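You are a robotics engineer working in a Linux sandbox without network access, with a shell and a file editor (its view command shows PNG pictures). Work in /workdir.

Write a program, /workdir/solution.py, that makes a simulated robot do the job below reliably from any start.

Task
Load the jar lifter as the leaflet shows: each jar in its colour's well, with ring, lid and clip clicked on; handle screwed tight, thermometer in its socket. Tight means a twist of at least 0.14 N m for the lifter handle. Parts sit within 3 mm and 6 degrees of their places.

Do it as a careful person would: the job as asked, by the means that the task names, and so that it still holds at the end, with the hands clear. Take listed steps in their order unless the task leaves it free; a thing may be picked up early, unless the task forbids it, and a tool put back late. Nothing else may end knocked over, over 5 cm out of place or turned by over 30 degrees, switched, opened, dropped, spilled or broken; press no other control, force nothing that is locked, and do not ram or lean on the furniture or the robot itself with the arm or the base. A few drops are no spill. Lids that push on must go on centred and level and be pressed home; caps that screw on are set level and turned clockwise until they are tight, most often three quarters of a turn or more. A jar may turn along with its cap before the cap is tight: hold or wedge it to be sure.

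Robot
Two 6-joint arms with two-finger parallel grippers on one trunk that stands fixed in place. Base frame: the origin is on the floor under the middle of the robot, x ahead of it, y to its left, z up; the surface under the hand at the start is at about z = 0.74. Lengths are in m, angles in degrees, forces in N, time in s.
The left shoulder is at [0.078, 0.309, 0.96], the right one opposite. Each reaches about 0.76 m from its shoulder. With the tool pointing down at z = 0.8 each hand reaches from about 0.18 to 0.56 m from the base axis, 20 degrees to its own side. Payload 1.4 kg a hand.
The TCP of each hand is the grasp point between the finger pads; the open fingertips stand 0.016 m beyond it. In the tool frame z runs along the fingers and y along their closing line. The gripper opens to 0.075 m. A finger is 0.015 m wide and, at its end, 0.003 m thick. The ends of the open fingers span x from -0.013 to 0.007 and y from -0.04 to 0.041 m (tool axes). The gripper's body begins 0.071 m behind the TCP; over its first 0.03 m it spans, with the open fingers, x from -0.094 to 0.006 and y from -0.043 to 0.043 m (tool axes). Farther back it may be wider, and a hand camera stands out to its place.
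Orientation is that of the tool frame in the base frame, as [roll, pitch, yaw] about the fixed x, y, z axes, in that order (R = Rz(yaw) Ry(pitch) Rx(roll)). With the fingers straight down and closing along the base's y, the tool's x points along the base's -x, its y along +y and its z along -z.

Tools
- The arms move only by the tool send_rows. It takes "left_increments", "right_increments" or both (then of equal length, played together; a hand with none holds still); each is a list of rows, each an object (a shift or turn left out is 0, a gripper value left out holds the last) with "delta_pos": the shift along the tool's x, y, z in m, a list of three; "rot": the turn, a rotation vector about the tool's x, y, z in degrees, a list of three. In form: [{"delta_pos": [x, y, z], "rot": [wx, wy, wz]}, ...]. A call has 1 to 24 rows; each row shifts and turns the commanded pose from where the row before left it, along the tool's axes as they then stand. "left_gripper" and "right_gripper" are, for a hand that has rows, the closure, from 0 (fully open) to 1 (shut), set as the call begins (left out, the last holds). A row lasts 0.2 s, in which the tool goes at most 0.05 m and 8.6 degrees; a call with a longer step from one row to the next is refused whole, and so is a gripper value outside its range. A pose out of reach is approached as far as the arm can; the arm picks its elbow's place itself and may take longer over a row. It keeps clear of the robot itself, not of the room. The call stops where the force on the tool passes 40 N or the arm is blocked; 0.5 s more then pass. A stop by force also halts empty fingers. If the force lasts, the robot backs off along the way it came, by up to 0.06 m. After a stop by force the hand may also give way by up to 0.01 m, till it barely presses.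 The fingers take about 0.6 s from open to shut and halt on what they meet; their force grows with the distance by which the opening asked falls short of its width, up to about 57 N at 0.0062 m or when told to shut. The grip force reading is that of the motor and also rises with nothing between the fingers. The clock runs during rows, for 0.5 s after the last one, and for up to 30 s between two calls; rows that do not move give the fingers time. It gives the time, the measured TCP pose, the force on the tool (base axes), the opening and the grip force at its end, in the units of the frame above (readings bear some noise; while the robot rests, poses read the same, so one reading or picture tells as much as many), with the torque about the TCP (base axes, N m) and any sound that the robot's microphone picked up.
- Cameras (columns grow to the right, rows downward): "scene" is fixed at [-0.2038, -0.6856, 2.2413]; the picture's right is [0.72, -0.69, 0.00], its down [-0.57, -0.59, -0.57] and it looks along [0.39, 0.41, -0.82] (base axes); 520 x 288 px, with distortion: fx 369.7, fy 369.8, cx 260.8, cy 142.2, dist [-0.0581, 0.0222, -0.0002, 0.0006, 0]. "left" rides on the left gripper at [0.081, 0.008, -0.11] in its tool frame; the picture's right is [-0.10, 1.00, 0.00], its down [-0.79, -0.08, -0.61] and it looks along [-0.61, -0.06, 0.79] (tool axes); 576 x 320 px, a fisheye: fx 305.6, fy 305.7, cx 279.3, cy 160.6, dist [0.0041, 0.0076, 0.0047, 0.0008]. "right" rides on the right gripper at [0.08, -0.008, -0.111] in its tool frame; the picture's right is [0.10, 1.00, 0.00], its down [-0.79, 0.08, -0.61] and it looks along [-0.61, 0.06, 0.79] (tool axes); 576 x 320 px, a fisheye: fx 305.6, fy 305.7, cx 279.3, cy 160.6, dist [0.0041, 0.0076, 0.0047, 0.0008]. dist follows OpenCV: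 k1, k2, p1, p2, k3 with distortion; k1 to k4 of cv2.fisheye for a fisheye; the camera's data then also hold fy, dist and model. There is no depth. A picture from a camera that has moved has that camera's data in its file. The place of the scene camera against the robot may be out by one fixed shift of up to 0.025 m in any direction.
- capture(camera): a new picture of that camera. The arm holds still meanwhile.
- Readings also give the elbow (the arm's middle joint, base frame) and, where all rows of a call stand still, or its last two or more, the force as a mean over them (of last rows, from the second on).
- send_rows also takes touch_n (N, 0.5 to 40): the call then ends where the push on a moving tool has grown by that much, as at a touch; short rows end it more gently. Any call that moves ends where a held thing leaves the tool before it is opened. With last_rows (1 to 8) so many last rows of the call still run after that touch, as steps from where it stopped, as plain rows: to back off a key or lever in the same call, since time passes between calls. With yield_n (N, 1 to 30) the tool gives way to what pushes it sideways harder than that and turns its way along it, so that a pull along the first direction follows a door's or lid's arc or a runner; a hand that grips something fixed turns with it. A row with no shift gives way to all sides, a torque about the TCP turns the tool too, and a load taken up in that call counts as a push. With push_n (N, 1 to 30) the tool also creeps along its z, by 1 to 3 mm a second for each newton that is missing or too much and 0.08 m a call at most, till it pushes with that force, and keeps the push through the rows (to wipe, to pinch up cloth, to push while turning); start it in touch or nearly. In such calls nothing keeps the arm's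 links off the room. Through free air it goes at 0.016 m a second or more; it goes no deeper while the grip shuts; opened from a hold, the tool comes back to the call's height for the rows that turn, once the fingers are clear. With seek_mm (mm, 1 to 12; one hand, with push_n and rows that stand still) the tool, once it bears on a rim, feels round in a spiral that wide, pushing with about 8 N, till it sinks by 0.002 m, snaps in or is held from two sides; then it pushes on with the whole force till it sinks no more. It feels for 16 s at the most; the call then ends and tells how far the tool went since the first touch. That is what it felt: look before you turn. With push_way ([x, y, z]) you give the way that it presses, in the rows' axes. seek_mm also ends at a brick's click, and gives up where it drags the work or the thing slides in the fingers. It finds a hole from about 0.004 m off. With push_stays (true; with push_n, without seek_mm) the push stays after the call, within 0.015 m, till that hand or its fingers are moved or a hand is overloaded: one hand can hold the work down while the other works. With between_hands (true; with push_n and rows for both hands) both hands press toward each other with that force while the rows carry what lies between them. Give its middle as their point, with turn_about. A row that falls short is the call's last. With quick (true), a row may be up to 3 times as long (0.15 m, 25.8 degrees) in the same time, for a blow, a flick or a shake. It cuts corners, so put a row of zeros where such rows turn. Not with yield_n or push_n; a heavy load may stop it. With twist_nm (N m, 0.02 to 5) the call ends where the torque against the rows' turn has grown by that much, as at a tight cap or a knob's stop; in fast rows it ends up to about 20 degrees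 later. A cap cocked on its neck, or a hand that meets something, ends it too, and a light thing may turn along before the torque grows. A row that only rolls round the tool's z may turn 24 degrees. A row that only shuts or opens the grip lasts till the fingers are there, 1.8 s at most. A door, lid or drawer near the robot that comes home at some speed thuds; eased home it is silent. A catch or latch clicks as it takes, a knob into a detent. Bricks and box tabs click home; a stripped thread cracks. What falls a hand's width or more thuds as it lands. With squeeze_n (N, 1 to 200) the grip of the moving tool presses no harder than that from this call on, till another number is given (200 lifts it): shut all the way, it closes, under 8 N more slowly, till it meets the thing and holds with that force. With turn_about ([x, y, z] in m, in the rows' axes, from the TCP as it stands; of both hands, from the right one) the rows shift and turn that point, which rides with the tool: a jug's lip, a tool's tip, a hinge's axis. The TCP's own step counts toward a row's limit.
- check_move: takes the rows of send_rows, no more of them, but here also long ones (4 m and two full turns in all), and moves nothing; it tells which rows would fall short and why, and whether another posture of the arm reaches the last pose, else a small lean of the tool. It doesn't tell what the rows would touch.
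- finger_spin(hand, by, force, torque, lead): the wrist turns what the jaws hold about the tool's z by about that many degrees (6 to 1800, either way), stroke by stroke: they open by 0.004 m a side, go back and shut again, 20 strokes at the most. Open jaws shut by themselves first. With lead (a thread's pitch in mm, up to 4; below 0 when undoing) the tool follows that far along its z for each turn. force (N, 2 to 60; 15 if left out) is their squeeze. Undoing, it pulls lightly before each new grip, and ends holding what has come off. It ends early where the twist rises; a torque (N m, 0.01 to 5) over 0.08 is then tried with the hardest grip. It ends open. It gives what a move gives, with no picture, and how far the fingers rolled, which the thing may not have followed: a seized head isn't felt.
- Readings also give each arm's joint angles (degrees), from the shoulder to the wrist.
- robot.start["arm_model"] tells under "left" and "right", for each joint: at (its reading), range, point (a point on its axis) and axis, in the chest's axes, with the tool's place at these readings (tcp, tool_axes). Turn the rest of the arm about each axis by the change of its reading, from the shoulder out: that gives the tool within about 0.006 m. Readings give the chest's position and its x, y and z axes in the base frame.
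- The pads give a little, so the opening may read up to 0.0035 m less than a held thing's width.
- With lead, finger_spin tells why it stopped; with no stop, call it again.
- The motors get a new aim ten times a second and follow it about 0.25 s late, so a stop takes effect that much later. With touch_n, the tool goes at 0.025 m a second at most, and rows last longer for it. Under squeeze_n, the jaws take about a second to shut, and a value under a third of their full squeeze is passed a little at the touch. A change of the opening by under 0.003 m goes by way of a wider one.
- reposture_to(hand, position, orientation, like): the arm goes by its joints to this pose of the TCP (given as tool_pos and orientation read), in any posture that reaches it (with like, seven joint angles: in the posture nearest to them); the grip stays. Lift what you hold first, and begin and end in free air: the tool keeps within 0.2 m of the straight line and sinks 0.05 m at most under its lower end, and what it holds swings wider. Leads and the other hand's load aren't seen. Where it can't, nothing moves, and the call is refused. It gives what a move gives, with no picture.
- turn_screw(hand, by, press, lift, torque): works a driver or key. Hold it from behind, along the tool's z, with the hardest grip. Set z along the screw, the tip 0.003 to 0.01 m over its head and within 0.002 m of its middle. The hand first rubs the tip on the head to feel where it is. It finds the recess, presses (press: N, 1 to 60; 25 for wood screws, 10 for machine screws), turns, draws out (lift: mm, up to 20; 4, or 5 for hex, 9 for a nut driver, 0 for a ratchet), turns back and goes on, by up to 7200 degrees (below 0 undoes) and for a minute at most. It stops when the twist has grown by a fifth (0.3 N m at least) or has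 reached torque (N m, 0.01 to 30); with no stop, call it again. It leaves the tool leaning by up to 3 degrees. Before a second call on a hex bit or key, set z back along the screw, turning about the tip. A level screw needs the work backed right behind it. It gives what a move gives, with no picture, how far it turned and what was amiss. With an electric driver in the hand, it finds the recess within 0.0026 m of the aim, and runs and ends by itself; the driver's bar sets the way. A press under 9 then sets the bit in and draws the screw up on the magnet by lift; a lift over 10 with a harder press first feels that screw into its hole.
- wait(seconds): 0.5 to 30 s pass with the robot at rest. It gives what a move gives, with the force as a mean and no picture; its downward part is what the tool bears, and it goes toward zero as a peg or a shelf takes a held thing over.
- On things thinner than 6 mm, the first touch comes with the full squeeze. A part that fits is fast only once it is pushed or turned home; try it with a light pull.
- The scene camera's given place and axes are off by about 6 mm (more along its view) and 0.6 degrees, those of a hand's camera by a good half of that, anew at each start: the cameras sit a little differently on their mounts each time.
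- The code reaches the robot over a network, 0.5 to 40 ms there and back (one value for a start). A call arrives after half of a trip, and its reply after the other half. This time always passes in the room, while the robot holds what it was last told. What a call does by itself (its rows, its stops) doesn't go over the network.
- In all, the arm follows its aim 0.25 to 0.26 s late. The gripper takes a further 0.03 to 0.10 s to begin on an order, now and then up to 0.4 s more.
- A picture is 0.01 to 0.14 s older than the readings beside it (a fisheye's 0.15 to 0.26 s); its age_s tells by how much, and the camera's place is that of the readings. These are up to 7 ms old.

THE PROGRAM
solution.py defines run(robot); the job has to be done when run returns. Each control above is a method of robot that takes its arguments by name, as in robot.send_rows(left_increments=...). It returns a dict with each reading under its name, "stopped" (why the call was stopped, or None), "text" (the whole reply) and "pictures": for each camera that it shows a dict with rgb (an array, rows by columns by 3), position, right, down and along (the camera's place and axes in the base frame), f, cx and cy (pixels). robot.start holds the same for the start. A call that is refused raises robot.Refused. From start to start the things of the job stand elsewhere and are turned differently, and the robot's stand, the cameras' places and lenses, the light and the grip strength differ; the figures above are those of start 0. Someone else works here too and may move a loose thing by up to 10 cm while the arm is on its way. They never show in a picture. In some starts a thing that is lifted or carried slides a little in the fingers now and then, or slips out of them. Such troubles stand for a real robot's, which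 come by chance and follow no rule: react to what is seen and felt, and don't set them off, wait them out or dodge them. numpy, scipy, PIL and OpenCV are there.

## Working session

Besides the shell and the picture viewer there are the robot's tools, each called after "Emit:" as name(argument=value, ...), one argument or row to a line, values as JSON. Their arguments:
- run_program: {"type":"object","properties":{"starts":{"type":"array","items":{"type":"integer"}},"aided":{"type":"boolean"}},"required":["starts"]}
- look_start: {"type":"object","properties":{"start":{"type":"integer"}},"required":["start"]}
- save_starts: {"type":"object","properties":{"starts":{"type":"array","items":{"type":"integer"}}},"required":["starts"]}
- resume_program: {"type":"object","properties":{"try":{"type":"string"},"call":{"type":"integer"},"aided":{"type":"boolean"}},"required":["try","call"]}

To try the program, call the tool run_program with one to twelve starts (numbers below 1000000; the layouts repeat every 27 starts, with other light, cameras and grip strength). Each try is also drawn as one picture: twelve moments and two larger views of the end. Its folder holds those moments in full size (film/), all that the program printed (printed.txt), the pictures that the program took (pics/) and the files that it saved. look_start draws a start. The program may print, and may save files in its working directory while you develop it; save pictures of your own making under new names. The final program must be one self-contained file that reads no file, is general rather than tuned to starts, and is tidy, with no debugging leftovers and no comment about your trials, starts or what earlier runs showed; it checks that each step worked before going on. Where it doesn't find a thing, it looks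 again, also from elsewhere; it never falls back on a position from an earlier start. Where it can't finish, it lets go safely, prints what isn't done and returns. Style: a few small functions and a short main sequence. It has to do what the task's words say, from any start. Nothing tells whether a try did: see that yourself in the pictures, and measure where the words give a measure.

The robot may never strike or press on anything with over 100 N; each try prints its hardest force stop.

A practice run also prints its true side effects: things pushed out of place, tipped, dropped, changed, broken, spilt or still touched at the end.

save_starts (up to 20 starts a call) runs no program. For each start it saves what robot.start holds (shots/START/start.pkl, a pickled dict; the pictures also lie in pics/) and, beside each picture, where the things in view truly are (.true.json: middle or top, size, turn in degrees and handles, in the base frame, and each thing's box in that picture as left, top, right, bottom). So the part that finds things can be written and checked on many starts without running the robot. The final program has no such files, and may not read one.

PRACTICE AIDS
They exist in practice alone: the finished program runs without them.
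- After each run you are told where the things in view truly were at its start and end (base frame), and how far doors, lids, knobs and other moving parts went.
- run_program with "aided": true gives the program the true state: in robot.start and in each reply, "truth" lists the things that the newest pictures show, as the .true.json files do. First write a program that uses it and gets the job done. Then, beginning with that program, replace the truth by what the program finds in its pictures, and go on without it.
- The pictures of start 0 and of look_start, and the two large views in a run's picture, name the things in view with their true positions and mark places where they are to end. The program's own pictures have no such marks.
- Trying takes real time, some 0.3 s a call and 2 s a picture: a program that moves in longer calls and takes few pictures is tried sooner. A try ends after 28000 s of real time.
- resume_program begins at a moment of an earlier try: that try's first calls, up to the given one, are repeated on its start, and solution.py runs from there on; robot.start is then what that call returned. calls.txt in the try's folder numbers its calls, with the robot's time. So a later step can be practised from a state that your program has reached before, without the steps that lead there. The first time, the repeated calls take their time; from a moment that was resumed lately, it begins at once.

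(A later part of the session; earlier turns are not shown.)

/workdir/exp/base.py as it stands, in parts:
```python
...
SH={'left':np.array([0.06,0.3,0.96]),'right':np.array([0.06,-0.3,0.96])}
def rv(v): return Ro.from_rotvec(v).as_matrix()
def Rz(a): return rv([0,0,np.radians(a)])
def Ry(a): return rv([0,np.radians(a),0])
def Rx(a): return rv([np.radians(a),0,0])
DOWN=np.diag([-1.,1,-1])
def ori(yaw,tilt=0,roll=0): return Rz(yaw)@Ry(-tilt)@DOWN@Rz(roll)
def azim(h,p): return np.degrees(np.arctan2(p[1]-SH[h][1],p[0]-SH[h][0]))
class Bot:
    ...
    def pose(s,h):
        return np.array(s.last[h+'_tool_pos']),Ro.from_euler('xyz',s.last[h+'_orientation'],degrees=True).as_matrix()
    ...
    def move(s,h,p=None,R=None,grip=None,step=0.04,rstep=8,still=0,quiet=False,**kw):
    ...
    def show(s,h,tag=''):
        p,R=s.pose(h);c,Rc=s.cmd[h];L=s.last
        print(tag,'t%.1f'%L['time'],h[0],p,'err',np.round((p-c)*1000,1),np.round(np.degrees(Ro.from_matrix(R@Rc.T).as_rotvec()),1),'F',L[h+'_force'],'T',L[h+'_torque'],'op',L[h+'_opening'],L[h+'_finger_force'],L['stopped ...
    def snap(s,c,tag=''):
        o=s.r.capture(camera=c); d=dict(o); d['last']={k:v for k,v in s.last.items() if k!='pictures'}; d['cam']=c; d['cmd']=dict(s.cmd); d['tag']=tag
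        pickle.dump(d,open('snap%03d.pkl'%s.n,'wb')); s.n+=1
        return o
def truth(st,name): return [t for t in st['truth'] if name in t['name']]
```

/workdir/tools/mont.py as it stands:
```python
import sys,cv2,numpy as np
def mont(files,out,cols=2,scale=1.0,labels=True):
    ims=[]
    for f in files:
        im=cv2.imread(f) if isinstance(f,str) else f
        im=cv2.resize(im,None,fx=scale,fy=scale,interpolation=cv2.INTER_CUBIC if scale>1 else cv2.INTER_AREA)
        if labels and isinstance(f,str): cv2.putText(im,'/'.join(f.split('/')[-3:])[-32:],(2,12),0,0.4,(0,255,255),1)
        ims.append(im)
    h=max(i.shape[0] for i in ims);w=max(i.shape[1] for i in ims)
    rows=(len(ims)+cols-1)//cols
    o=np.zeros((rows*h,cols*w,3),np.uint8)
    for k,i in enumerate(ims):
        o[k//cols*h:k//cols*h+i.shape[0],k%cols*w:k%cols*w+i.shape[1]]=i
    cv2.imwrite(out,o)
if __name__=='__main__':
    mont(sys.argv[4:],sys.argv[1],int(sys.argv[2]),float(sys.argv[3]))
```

View /workdir/view/a.png

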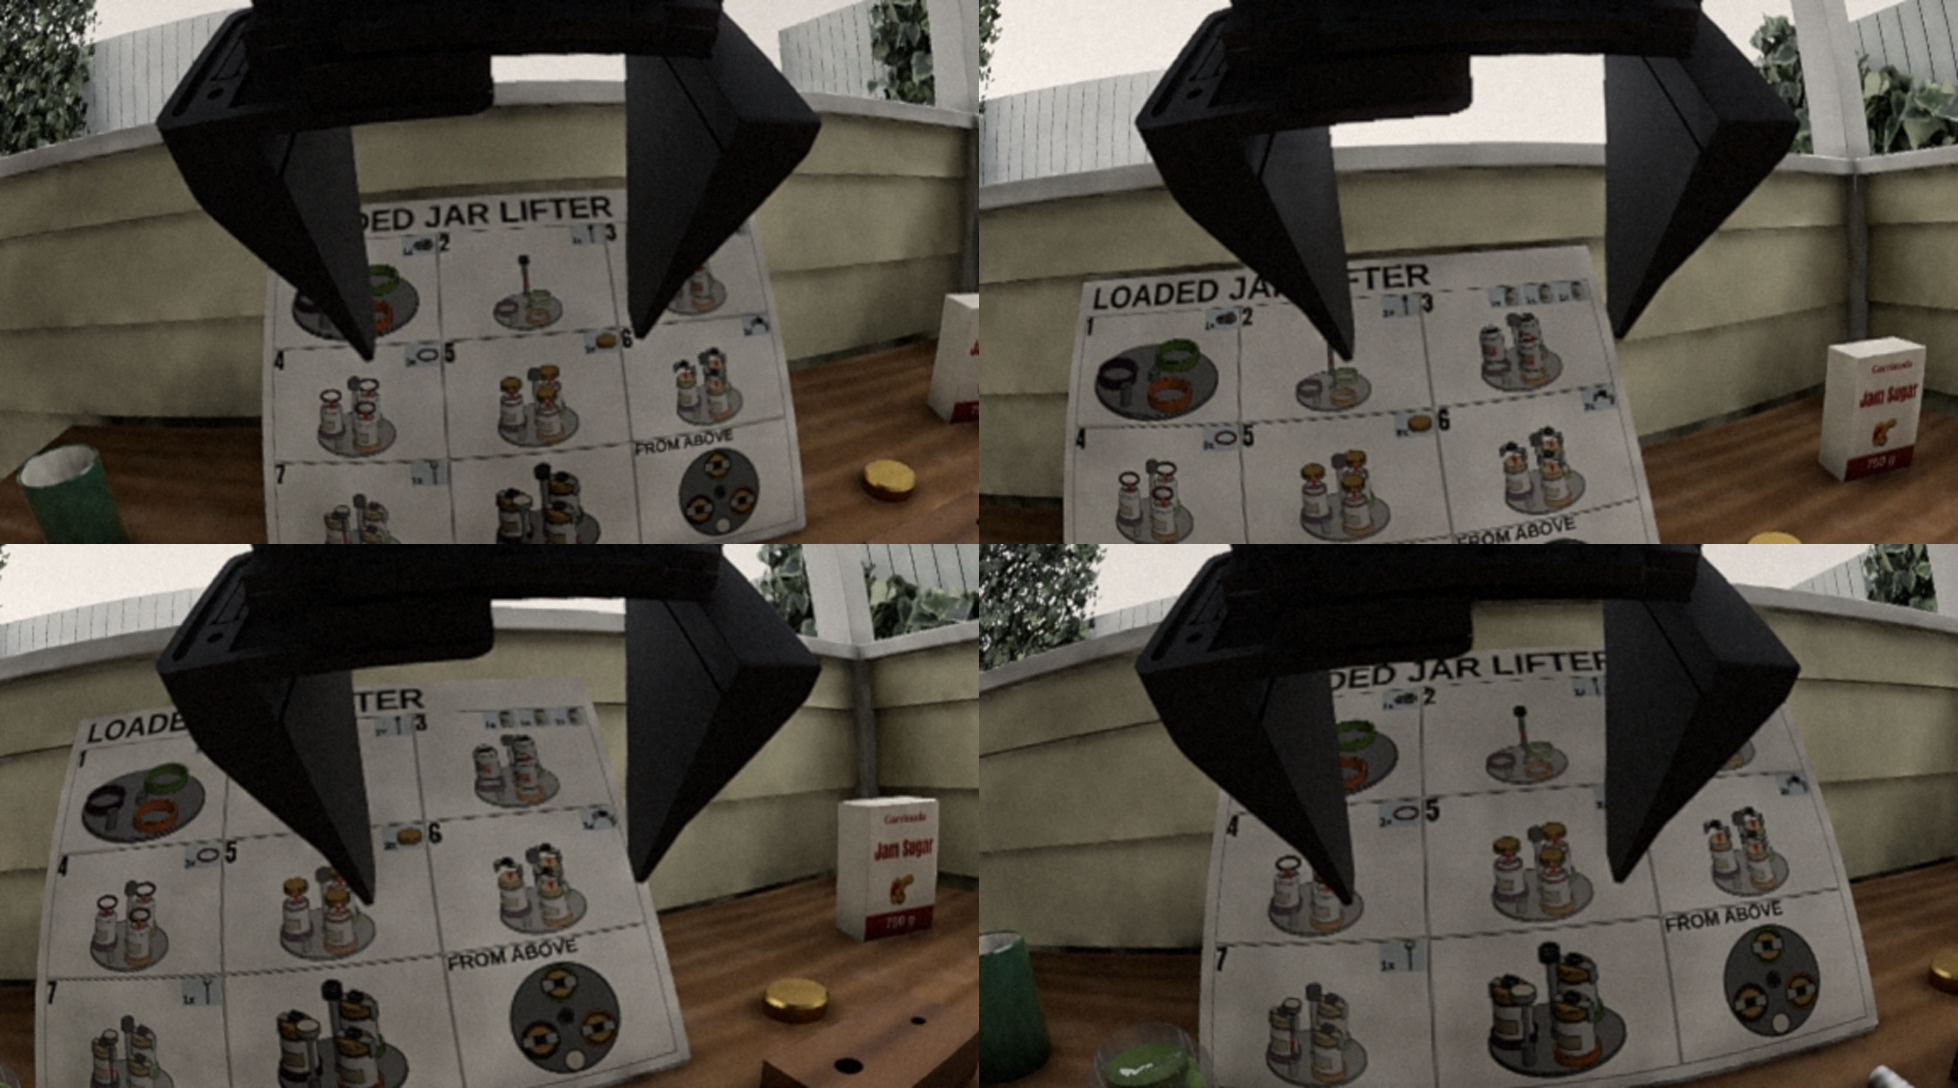

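```bash
cd /workdir; R=runs/004_start0; python3 -c "
import sys; sys.path.insert(0,'tools')
from mont import mont
import cv2
ims=[cv2.imread('$R/pics/%s.png'%i)[::-1,::-1] for i in ('016_right','018_right','023_right','025_right','027_right','030_right','033_left','036_left','038_left','040_left','042_left')]
a=cv2.imread('$R/pics/012_left.png')[::-1,::-1][215:320,270:500]
ims.append(cv2.convertScaleAbs(cv2.resize(a,None,fx=2.5,fy=2.5,interpolation=cv2.INTER_CUBIC),alpha=2))
mont(ims,'view/a.png',3,1.15)
"
```

```text
(no output)
```

View /workdir/view/a.png

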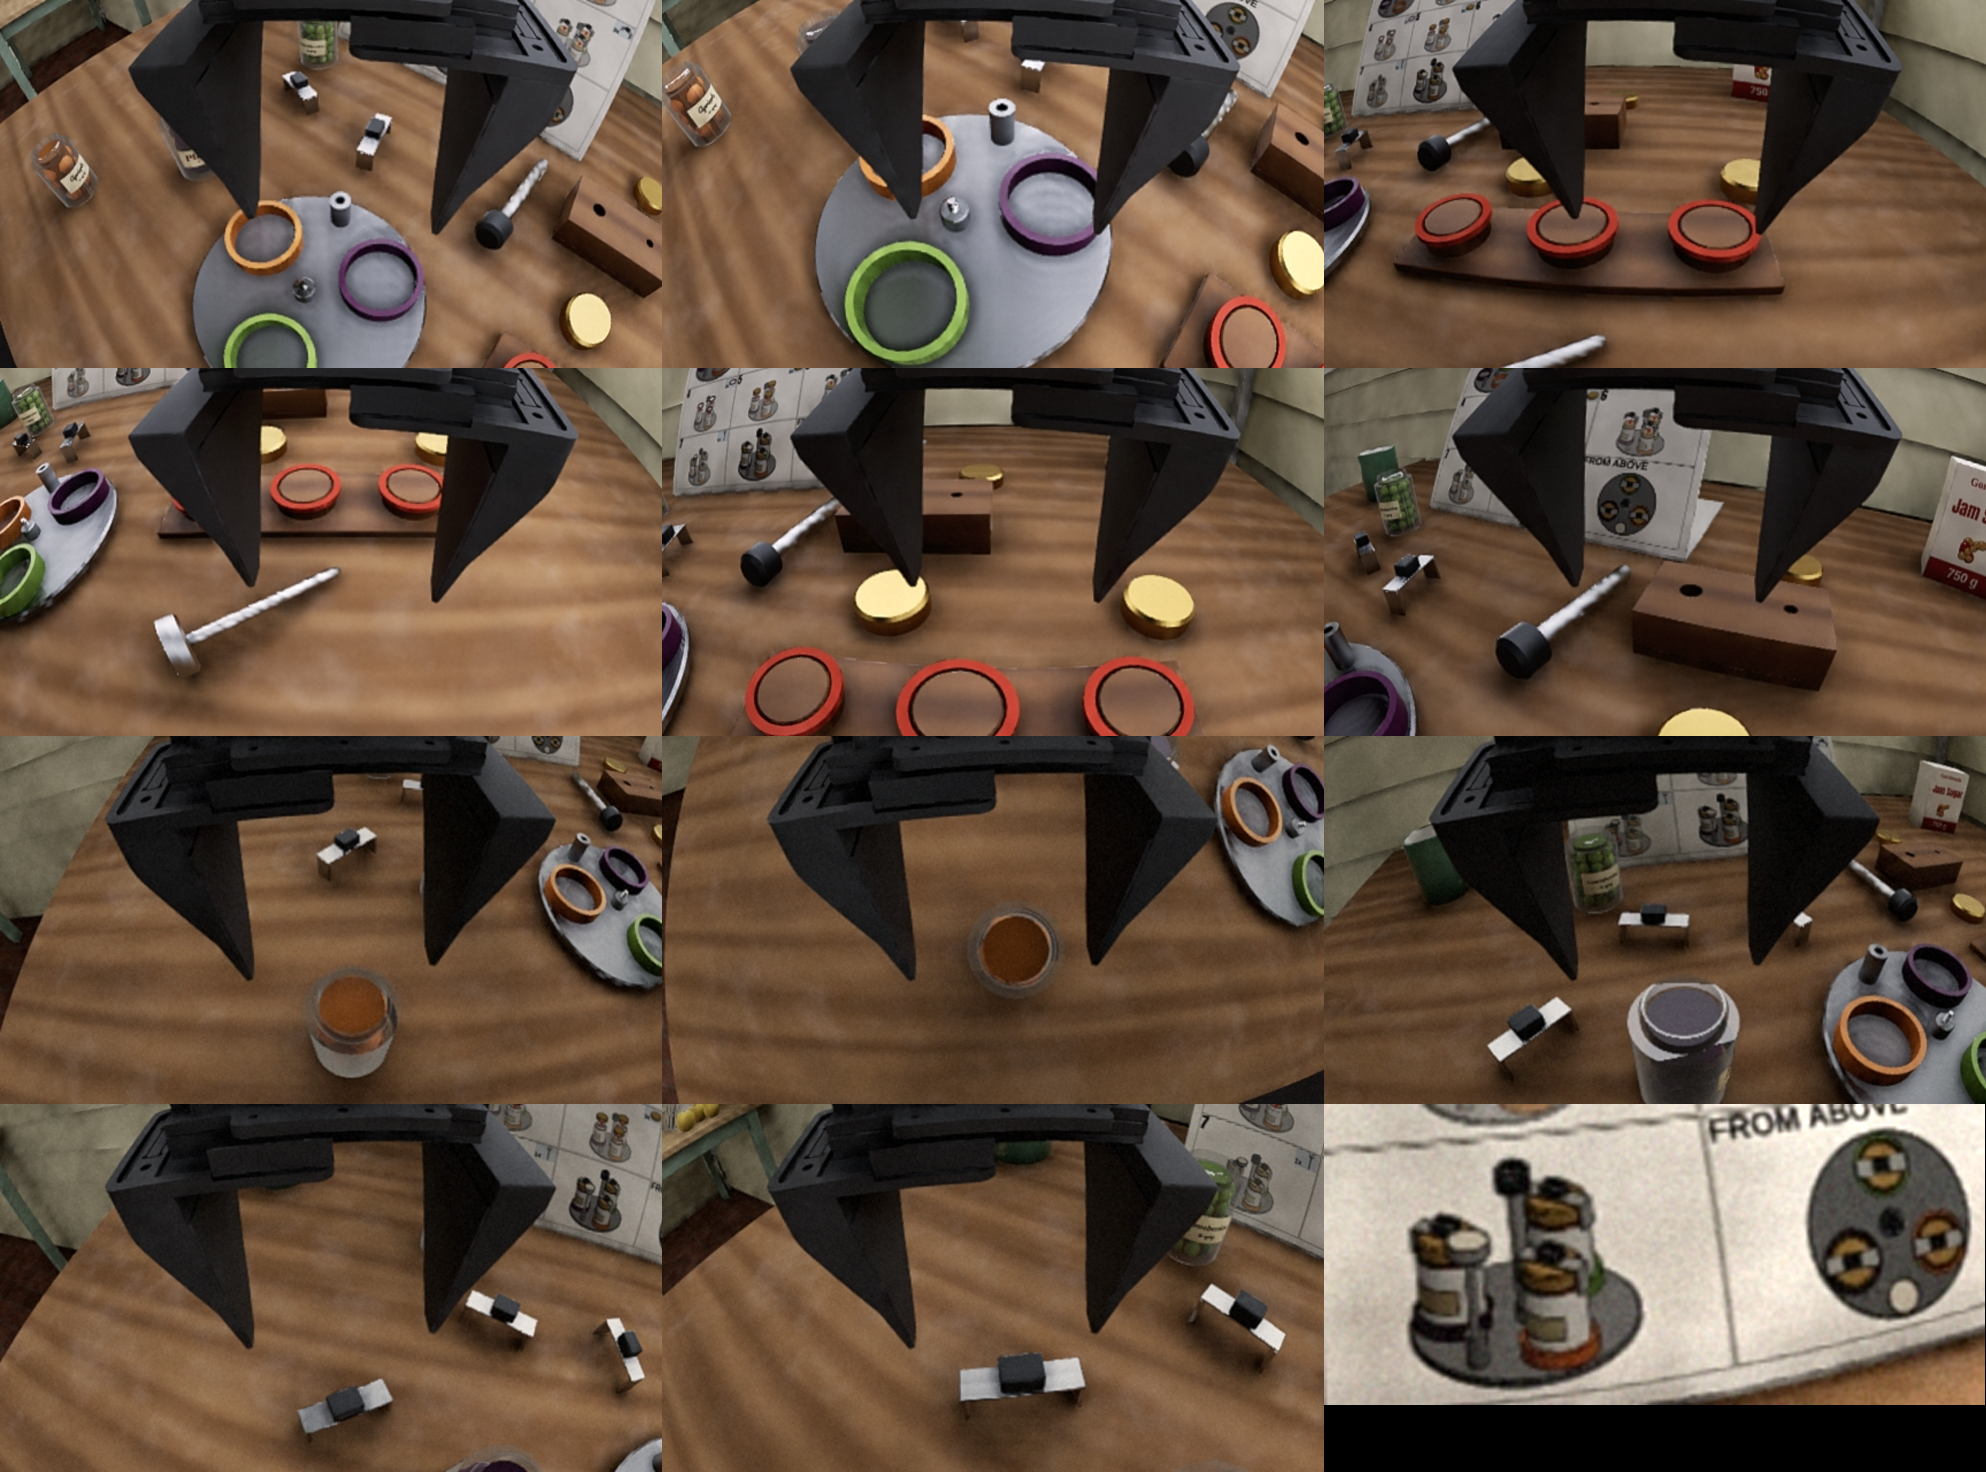

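```bash
cd /workdir; cat >> exp/base.py <<'E'
LO=np.array([-148,-88,14,-88,2,-118.]);HI=np.array([148,118,175,88,178,118.])
def fk(h,q):
    R=Rz(q[0]);p=SH[h]+R@[0.02,0,0];R=R@Ry(q[1]);p=p+R@[0,0,0.264];R=R@Ry(q[2]-90);p=p+R@[0.245,0,0.06]
    R=R@Ry(q[3]-90);p=p+R@[0,0,-0.074];R=R@Rx(90-q[4])@Rz(-q[5]);return p+R@[-0.044,0,-0.1663],R@DOWN
def ik(h,p,R):
    w=np.asarray(p)-R@[0.044,0,0.1663]-SH[h];q1=np.degrees(np.arctan2(w[1],w[0]))
    M=Rz(-q1)@R@DOWN;a,b,c=Ro.from_matrix(M).as_euler('YXZ',degrees=True)
    r=np.hypot(w[0],w[1])-0.02+0.074*np.sin(np.radians(a));z=w[2]+0.074*np.cos(np.radians(a))
    L1,L2=0.264,np.hypot(0.245,0.06);ce=(r*r+z*z-L1*L1-L2*L2)/(2*L1*L2)
    if ce>1: return None
    e=np.arccos(ce);q2=np.degrees(np.arctan2(r,z)-np.arctan2(L2*np.sin(e),L1+L2*ce));q3=np.degrees(e+np.arctan2(0.06,0.245))
    q=np.array([q1,q2,q3,a+180-q2-q3,90-b,-c])
    return q if np.all(q>LO) and np.all(q<HI) else None
def joints(o,h):
    q=np.array(o[h+'_joint angles'])[[0,1,3,4,5,6]]
    return q*[-1,1,1,1,-1,-1]+[0,0,0,0,180,0] if h=='left' else q
E
cat > exp/e2.py <<'E'
def run(robot):
    b=Bot(robot);h='right'
    print(ik(h,*b.pose(h)),joints(b.last,h),ik('left',*b.pose('left')),joints(b.last,'left'))
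    def mq(q,tag='',**kw):
        b.move(h,*fk(h,q),quiet=True,**kw); print(tag,'t%.1f'%b.last['time'],'cmd',np.round(q-q0,2),'meas',np.round(ik(h,*b.pose(h))-q0,2),b.last[h+'_force'],b.last[h+'_torque'])
    q0=ik(h,[0.5,-0.2,0.88],ori(10,15)); print(q0)
    mq(q0); mq(q0,still=5)
    for d in [3,3.2,3.4,3.5,3.6,3,2.5,2,1.5,1,0.5,0,-0.2,-0.4,-0.5,-0.6,-0.6,-4,0]: mq(q0+d)
    # gripper seen from other hand
    b.move('right',[0.40,-0.02,0.86],ori(40,10)); 
    for roll in (-110,-50,10,70,115):
        R=ori(40,10,roll); print(ik('right',[0.40,-0.02,0.86],R))
        b.move('right',[0.40,-0.02,0.86],R)
        if roll==-110:
            print(ik('left',[0.40,0.13,1.02],ori(-75,50))); b.move('left',[0.40,0.13,1.02],ori(-75,50))
        b.snap('left')
    b.move('right',[0.3,-0.3,0.98],ori(0))
    b.move('left',[0.3,0.3,0.98],ori(0))
    for p,yaw,t in [([0.70,-0.08,0.90],15,40),([0.72,-0.10,0.87],15,52)]:
        print(ik('right',p,ori(yaw,t)))
    for p,yaw,t in [([0.68,-0.08,0.90],15,46),([0.70,-0.09,0.86],15,50)]:
        if ik('right',p,ori(yaw,t)) is not None: b.move('right',p,ori(yaw,t)); b.snap('right')
    b.move('right',[0.3,-0.3,0.98],ori(0))
E
cat exp/base.py exp/e2.py > solution.py
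```

```text
(no output)
```

Emit:
run_program(
  starts=[0],
  aided=true,
)

```text
start 0: the program ran to its end; ended at 46 s after 40 calls; force stops 0; side effects: none; picture: runs/005_start0/film.png
truly, at the start (base frame, m): jar lifter middle [0.397, 0.023, 0.761], turned 108.0 degrees; bottled plum jar middle [0.435, 0.221, 0.781], turned -18.0 degrees; rubber ring middle [0.435, -0.169, 0.762], turned -90.0 degrees; bottling lid middle [0.523, -0.2, 0.747], turned 44.0 degrees; bottled apricot jar middle [0.297, 0.327, 0.781], turned 28.0 degrees; rubber ring middle [0.435, -0.255, 0.762], turned -90.0 degrees; bottling lid middle [0.741, -0.249, 0.747], turned 124.0 degrees; bottled gooseberry jar middle [0.674, 0.255, 0.781], turned -72.0 degrees; rubber ring middle [0.435, -0.341, 0.762], turned -90.0 degrees; bottling lid middle [0.52, -0.384, 0.747], turned 87.0 degrees; bottling thermometer middle [0.33, -0.232, 0.752], turned -145.0 degrees; spring clip middle [0.572, 0.081, 0.759], turned 16.0 degrees; spring clip middle [0.484, 0.316, 0.759], turned 126.0 degrees; spring clip middle [0.585, 0.207, 0.759], turned -108.0 degrees; lifter handle middle [0.606, -0.083, 0.752], turned -94.0 degrees; ring board middle [0.435, -0.255, 0.752], turned -90.0 degrees
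truly, at the end (base frame, m): jar lifter middle [0.397, 0.023, 0.761], turned 108.0 degrees; bottled plum jar middle [0.435, 0.221, 0.781], turned -18.0 degrees; rubber ring middle [0.435, -0.169, 0.762], turned -90.0 degrees; bottling lid middle [0.523, -0.2, 0.747], turned 44.0 degrees; bottled apricot jar middle [0.297, 0.327, 0.781], turned 28.0 degrees; rubber ring middle [0.435, -0.255, 0.762], turned -90.0 degrees; bottling lid middle [0.741, -0.249, 0.747], turned 124.0 degrees; bottled gooseberry jar middle [0.674, 0.255, 0.781], turned -72.0 degrees; rubber ring middle [0.435, -0.341, 0.762], turned -90.0 degrees; bottling lid middle [0.52, -0.384, 0.747], turned 87.0 degrees; bottling thermometer middle [0.33, -0.232, 0.752], turned -145.0 degrees; spring clip middle [0.572, 0.081, 0.759], turned 16.0 degrees; spring clip middle [0.484, 0.316, 0.759], turned 126.0 degrees; spring clip middle [0.585, 0.207, 0.759], turned -108.0 degrees; lifter handle middle [0.606, -0.083, 0.752], turned -94.0 degrees; ring board middle [0.435, -0.255, 0.752], turned -90.0 degrees
-0.5 -0.5 -0.5] meas [-0.19  1.   -1.23  0.24  0.18 -0.09] [-1.9, -0.3, -0.8] [-0.02, -0.02, -0.02]
 t15.0 cmd [-0.6 -0.6 -0.6 -0.6 -0.6 -0.6] meas [-0.2   0.88 -1.25 -0.03 -0.04 -0.2 ] [1.2, 1.2, -0.9] [0.02, 0.02, -0.03]
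 t15.7 cmd [-0.6 -0.6 -0.6 -0.6 -0.6 -0.6] meas [-0.2   0.88 -1.25 -0.03 -0.04 -0.2 ] [1.1, -0.2, -0.5] [0.01, 0.01, -0.02]
 t16.6 cmd [-4. -4. -4. -4. -4. -4.] meas [-3.89 -2.77 -4.02 -3.57 -3.58 -3.87] [-1.2, -0.9, -0.3] [0.03, -0.06, -0.03]
 t17.5 cmd [0. 0. 0. 0. 0. 0.] meas [-0.06 -0.09 -1.74  0.22 -0.37 -0.17] [-0.7, 0.7, 1.1] [-0.01, 0.03, 0.02]
 t19.2 r [ 0.4015 -0.0206  0.8656] err [ 1.5 -0.6  5.6] [ 0.1 -0.3 -0.6] F [-3.0, -2.2, -1.0] T [-0.01, -0.06, -0.01] op 0.075 0.2  
[  45.3697   29.9708   95.8295   44.2427   90.9311 -104.7114]
 t22.6 r [ 0.3983 -0.0204  0.855 ] err [-1.7 -0.4 -5. ] [-0.6  0.8 -0.3] F [2.0, 1.8, -0.6] T [-0.03, 0.05, -0.06] op 0.075 0.1  
[-13.2927   3.1205 100.3167  47.1023 132.4177  50.0567]
 t25.5 l [0.3971 0.1351 1.0144] err [-2.9  5.1 -5.6] [0.6 0.8 0.9] F [-1.5, 1.2, -0.2] T [0.05, 0.02, 0.02] op 0.075 0.2  
[ 43.8604  38.3937  80.3819  51.2466  90.6699 -46.1981]
 t27.6 r [ 0.3995 -0.0196  0.8635] err [-0.5  0.4  3.5] [ 0.1 -0.2  0.8] F [-2.8, -2.1, 0.3] T [0.01, -0.03, 0.02] op 0.075 0.1  
[38.525  41.5277 74.4704 54.0051 89.7439  8.5474]
 t29.7 r [ 0.401  -0.0194  0.862 ] err [1.  0.6 2. ] [-0.1 -0.6  0.8] F [-0.1, 0.5, 0.5] T [-0.02, 0.02, 0.01] op 0.075 0.1  
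[33.9219 35.9532 84.9702 49.1316 88.9465 64.0136]
 t31.8 r [ 0.3996 -0.0209  0.8542] err [-0.4 -0.9 -5.8] [-0.8  0.7  0.7] F [1.2, 1.0, 0.9] T [0.0, 0.0, 0.04] op 0.075 0.1  
[ 33.6254  29.46    96.7769  43.8237  88.8953 108.7215]
 t33.6 r [ 0.4001 -0.021   0.8545] err [ 0.1 -1.  -5.5] [-0.6  0.5  0.5] F [2.2, 1.6, -0.5] T [-0.02, 0.01, 0.03] op 0.075 0.0  
 t36.2 r [ 0.3007 -0.2964  0.9786] err [ 0.7  3.6 -1.4] [ 0.3  0.4 -0. ] F [0.0, -0.6, 0.4] T [0.01, -0.03, 0.0] op 0.075 0.1  
 t39.1 l [0.2989 0.2969 0.98  ] err [-1.1 -3.1  0. ] [-0.2 -0.6 -0.6] F [-1.0, -0.3, 0.1] T [-0.03, -0.05, 0.0] op 0.075 0.0  
None
[17.1882 77.4345 18.304  32.2817 91.7241  1.3476]
 t42.0 r [ 0.6831 -0.08    0.9117] err [ 3.1  0.  11.7] [ 1.  -1.2 -0.5] F [-3.2, -1.2, -0.7] T [0.05, -0.04, -0.03] op 0.075 0.0  
 t43.0 r [ 0.7002 -0.0866  0.8577] err [ 0.2  3.4 -2.3] [-0.   0.5 -0. ] F [4.8, 1.7, 0.0] T [-0.02, 0.07, -0.04] op 0.075 0.0  
 t45.9 r [ 0.3049 -0.2955  0.9814] err [4.9 4.5 1.4] [-0.2 -0.2 -0.4] F [1.7, -0.3, 0.8] T [0.03, 0.0, -0.04] op 0.075 0.1
```

```bash
cd /workdir; R=$(ls -d runs/* | tail -1); cut -c1-200 $R/printed.txt | head -24;  python3 -c "
import sys,glob; sys.path.insert(0,'tools')
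from mont import mont
import cv2,numpy as np
ims=[(255*(cv2.imread(i)[::-1,::-1]/255)**0.6).astype('uint8') for i in sorted(glob.glob('$R/pics/*.png'))[3:]]
ims.append(cv2.resize(ims[-1][180:320,130:380],None,fx=2.28,fy=2.28,interpolation=cv2.INTER_CUBIC))
mont(ims,'view/a.png',3,1.15)
"
```

```text
[14.2302 10.6289 97.3437 71.7114 89.564  14.1306] [14.2 10.7 97.2 71.8 89.6 14.1] [25.4784  5.5985 96.7821 77.4955 89.5054 25.3794] [25.5  5.6 96.7 77.5 89.5 25.4]
[12.8076 38.1781 75.6338 51.2052 90.7264  2.7121]
 t1.5 cmd [0. 0. 0. 0. 0. 0.] meas [ 0.25 -0.5   0.33  0.35 -0.29  0.43] [-3.0, 0.6, 0.5] [-0.01, 0.03, -0.01]
 t3.2 cmd [0. 0. 0. 0. 0. 0.] meas [ 0.23 -0.49  0.29  0.39 -0.3   0.42] [-2.2, 0.2, 0.2] [0.06, 0.05, -0.01]
 t4.1 cmd [3. 3. 3. 3. 3. 3.] meas [2.77 2.1  3.02 2.56 2.88 2.72] [-2.7, -0.9, -0.1] [-0.01, -0.02, -0.04]
 t4.9 cmd [3.2 3.2 3.2 3.2 3.2 3.2] meas [3.03 2.64 3.19 3.27 2.95 2.7 ] [-1.1, -2.6, -0.1] [0.04, -0.02, 0.02]
 t5.6 cmd [3.4 3.4 3.4 3.4 3.4 3.4] meas [3.21 2.55 3.5  3.17 3.04 2.79] [0.6, -0.5, 0.9] [0.04, 0.02, 0.03]
 t6.3 cmd [3.5 3.5 3.5 3.5 3.5 3.5] meas [3.23 2.8  3.76 3.48 3.09 3.11] [-3.4, -1.2, 0.1] [0.0, -0.03, 0.01]
 t7.0 cmd [3.6 3.6 3.6 3.6 3.6 3.6] meas [3.25 2.82 3.77 3.66 3.18 3.13] [-0.6, -0.5, 0.7] [-0.03, 0.03, 0.03]
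 t7.7 cmd [3. 3. 3. 3. 3. 3.] meas [3.05 2.83 3.17 3.54 3.14 3.03] [-2.1, -1.1, -0.7] [0.02, -0.01, 0.02]
 t8.5 cmd [2.5 2.5 2.5 2.5 2.5 2.5] meas [2.85 2.74 2.   3.28 3.   3.11] [0.2, 0.2, -0.7] [-0.03, 0.0, -0.01]
 t9.2 cmd [2. 2. 2. 2. 2. 2.] meas [2.31 2.7  1.91 2.73 2.48 2.47] [0.9, 0.8, -0.8] [-0.06, 0.0, 0.01]
 t10.0 cmd [1.5 1.5 1.5 1.5 1.5 1.5] meas [1.82 2.6  1.7  1.85 1.69 1.86] [-0.8, -0.5, -0.4] [0.01, -0.03, -0.04]
 t10.7 cmd [1. 1. 1. 1. 1. 1.] meas [1.32 2.27 0.88 1.56 1.35 1.55] [1.8, 0.8, -0.3] [-0.04, 0.02, -0.02]
 t11.4 cmd [0.5 0.5 0.5 0.5 0.5 0.5] meas [0.83 1.66 0.78 1.12 0.9  0.85] [1.1, 0.6, -0.7] [0.02, 0.02, -0.03]
 t12.1 cmd [0. 0. 0. 0. 0. 0.] meas [0.17 1.25 0.15 0.72 0.24 0.19] [1.0, -0.1, 0.3] [0.0, 0.0, -0.05]
 t12.8 cmd [-0.2 -0.2 -0.2 -0.2 -0.2 -0.2] meas [ 0.06  1.08 -0.43  0.36  0.12 -0.13] [2.8, 0.5, 0.2] [-0.01, 0.03, -0.02]
 t13.5 cmd [-0.4 -0.4 -0.4 -0.4 -0.4 -0.4] meas [-0.12  0.89 -0.44  0.05  0.15 -0.11] [1.0, 0.6, -0.1] [-0.01, 0.03, 0.01]
 t14.3 cmd [-0.5 -0.5 -0.5 -0.5 -0.5 -0.5] meas [-0.19  1.   -1.23  0.24  0.18 -0.09] [-1.9, -0.3, -0.8] [-0.02, -0.02, -0.02]
 t15.0 cmd [-0.6 -0.6 -0.6 -0.6 -0.6 -0.6] meas [-0.2   0.88 -1.25 -0.03 -0.04 -0.2 ] [1.2, 1.2, -0.9] [0.02, 0.02, -0.03]
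 t15.7 cmd [-0.6 -0.6 -0.6 -0.6 -0.6 -0.6] meas [-0.2   0.88 -1.25 -0.03 -0.04 -0.2 ] [1.1, -0.2, -0.5] [0.01, 0.01, -0.02]
 t16.6 cmd [-4. -4. -4. -4. -4. -4.] meas [-3.89 -2.77 -4.02 -3.57 -3.58 -3.87] [-1.2, -0.9, -0.3] [0.03, -0.06, -0.03]
 t17.5 cmd [0. 0. 0. 0. 0. 0.] meas [-0.06 -0.09 -1.74  0.22 -0.37 -0.17] [-0.7, 0.7, 1.1] [-0.01, 0.03, 0.02]
 t19.2 r [ 0.4015 -0.0206  0.8656] err [ 1.5 -0.6  5.6] [ 0.1 -0.3 -0.6] F [-3.0, -2.2, -1.0] T [-0.01, -0.06, -0.01] op 0.075 0.2  
```

View /workdir/view/a.png

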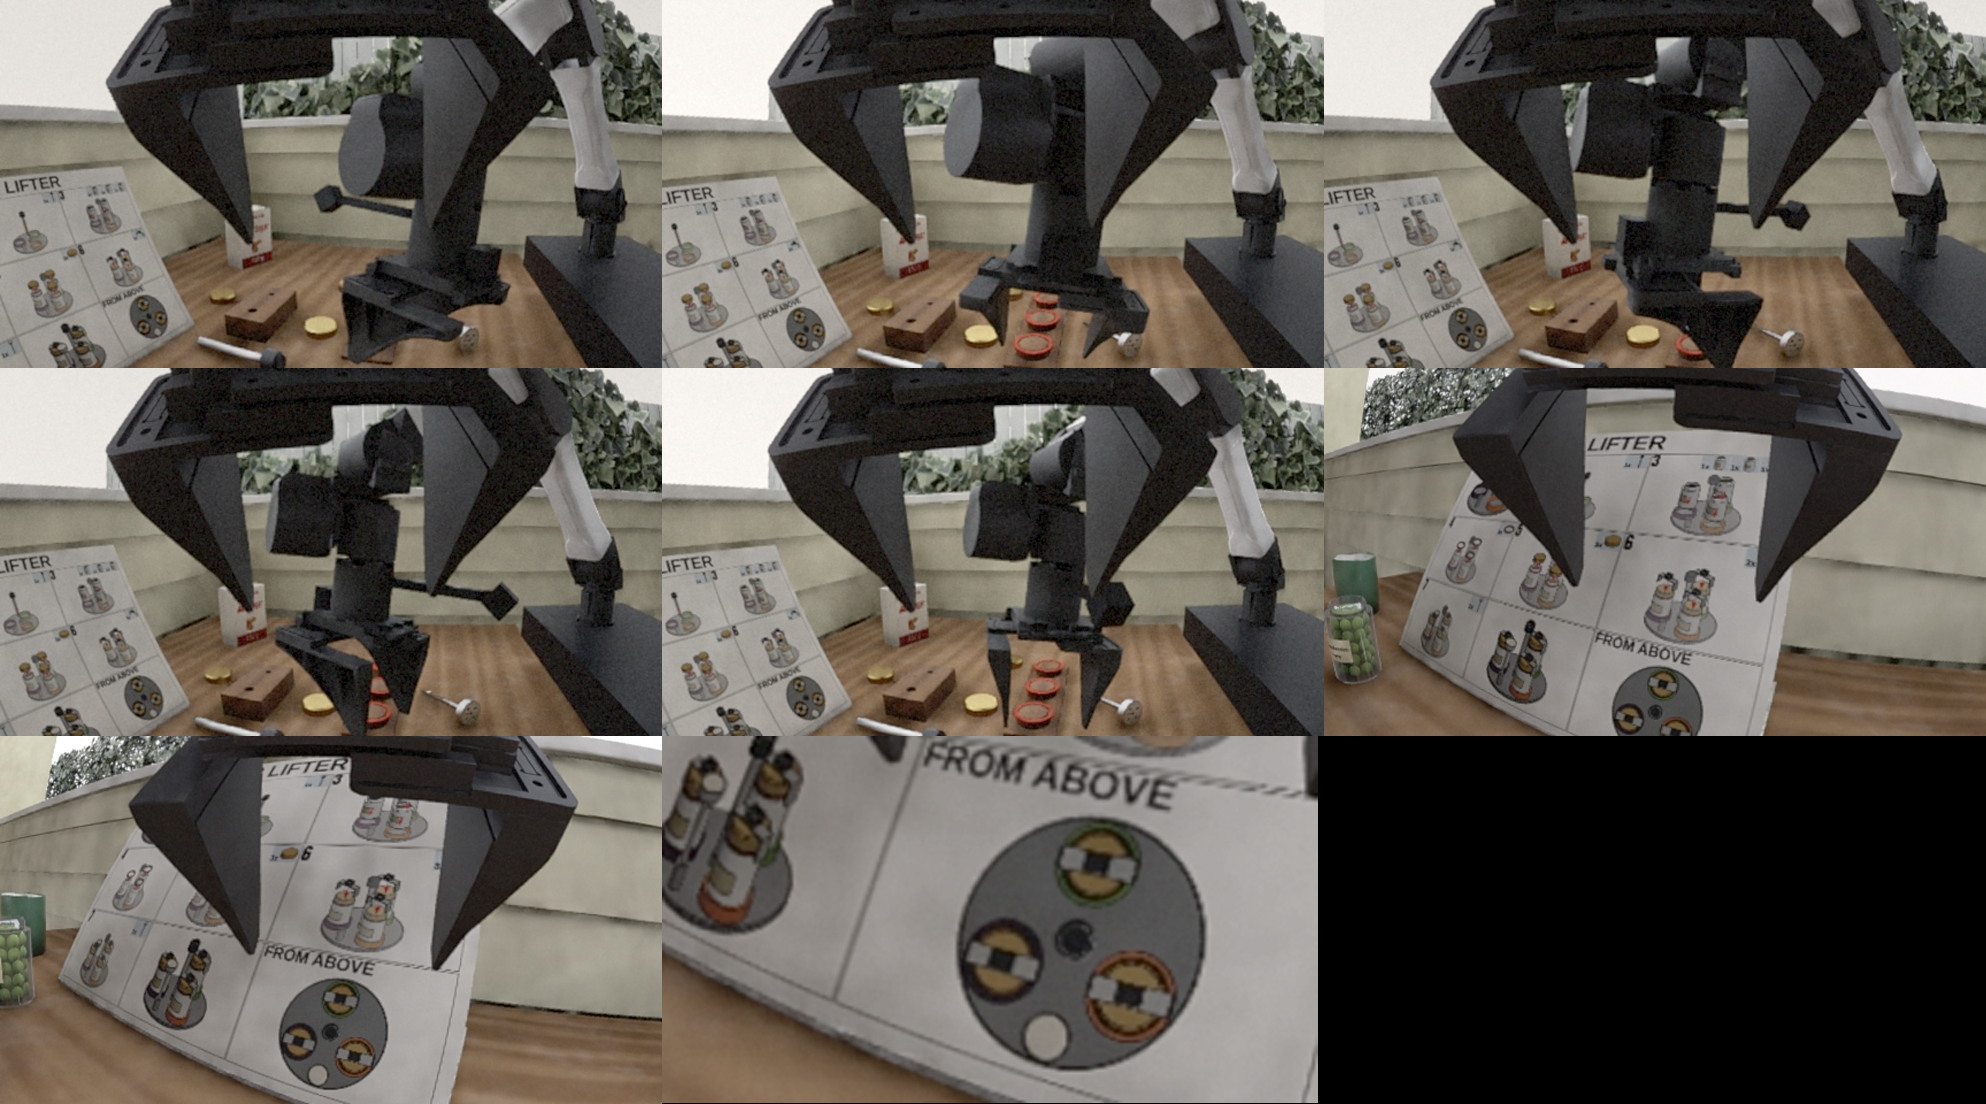

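```bash
cd /workdir; cat >> exp/base.py <<'E'
def jmove(b,h,p,R,grip=None,still=0,quiet=True,**kw):
    q0=ik(h,*b.cmd[h]);q1=ik(h,p,R)
    n=1
    while True:
        P=[fk(h,q0+(q1-q0)*i/n) for i in range(n+1)]
        rows=[{'delta_pos':(a[1].T@(c[0]-a[0])).tolist(),'rot':np.degrees(Ro.from_matrix(a[1].T@c[1]).as_rotvec()).tolist()} for a,c in zip(P,P[1:])]
        if all(np.linalg.norm(r['delta_pos'])<0.048 and np.linalg.norm(r['rot'])<8.4 for r in rows): break
        n+=1
    rows+=[{}]*still
    if grip is not None: kw[h+'_gripper']=grip
    for i in range(0,len(rows),24):
        b.last=b.r.send_rows(**{h+'_increments':rows[i:i+24]},**kw)
        if b.last['stopped']: break
    b.cmd[h]=(np.array(p,float),R)
    if not quiet or b.last['stopped']: b.show(h)
CAM=np.array([0.0805,0,-0.1108]);LOOK=np.array([-0.61,0,0.79])
E
cat > exp/e3.py <<'E'
def run(robot):
    b=Bot(robot);rng=np.random.default_rng(1)
    L=np.array(truth(robot.start,'jar lifter')[0]['centre'])
    for h,s in (('left',1),('right',-1)): jmove(b,h,[0.2,0.5*s,1.0],ori(55*s))
    for h,s in (('left',1),('right',-1)):
        for p,R in [([0.27,0.27*s,1.02],ori(0,-3)),([0.46,0.27*s,1.02],ori(0,15)),([0.46,0.2*s,1.02],ori(0,10,90*s)),([0.46,0.35*s,1.02],ori(0,10,-90*s))]:
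            if ik(h,p,R) is None: print('no',p);continue
            jmove(b,h,p,R,grip=1); b.snap(h,'survey')
        n=0
        while n<14:
            R=Rz(azim(h,L))@rv(np.radians([rng.uniform(-20,20),rng.uniform(-30,20),0]))@DOWN@Rz(rng.uniform(-100,100))
            d=Ry(rng.uniform(8,16))@LOOK
            p=L-R@d*rng.uniform(0.2,0.32)-R@CAM
            if p[2]<0.86 or ik(h,p,R) is None or ik(h,p,R)[2]<25: continue
            jmove(b,h,p,R,grip=0); b.snap(h,'lifter'); n+=1
        jmove(b,h,[0.3,0.3*s,1.0],ori(0));jmove(b,h,[0.2,0.5*s,1.0],ori(55*s),quiet=False)
E
cat exp/base.py exp/e3.py > solution.py
```

```text
(no output)
```

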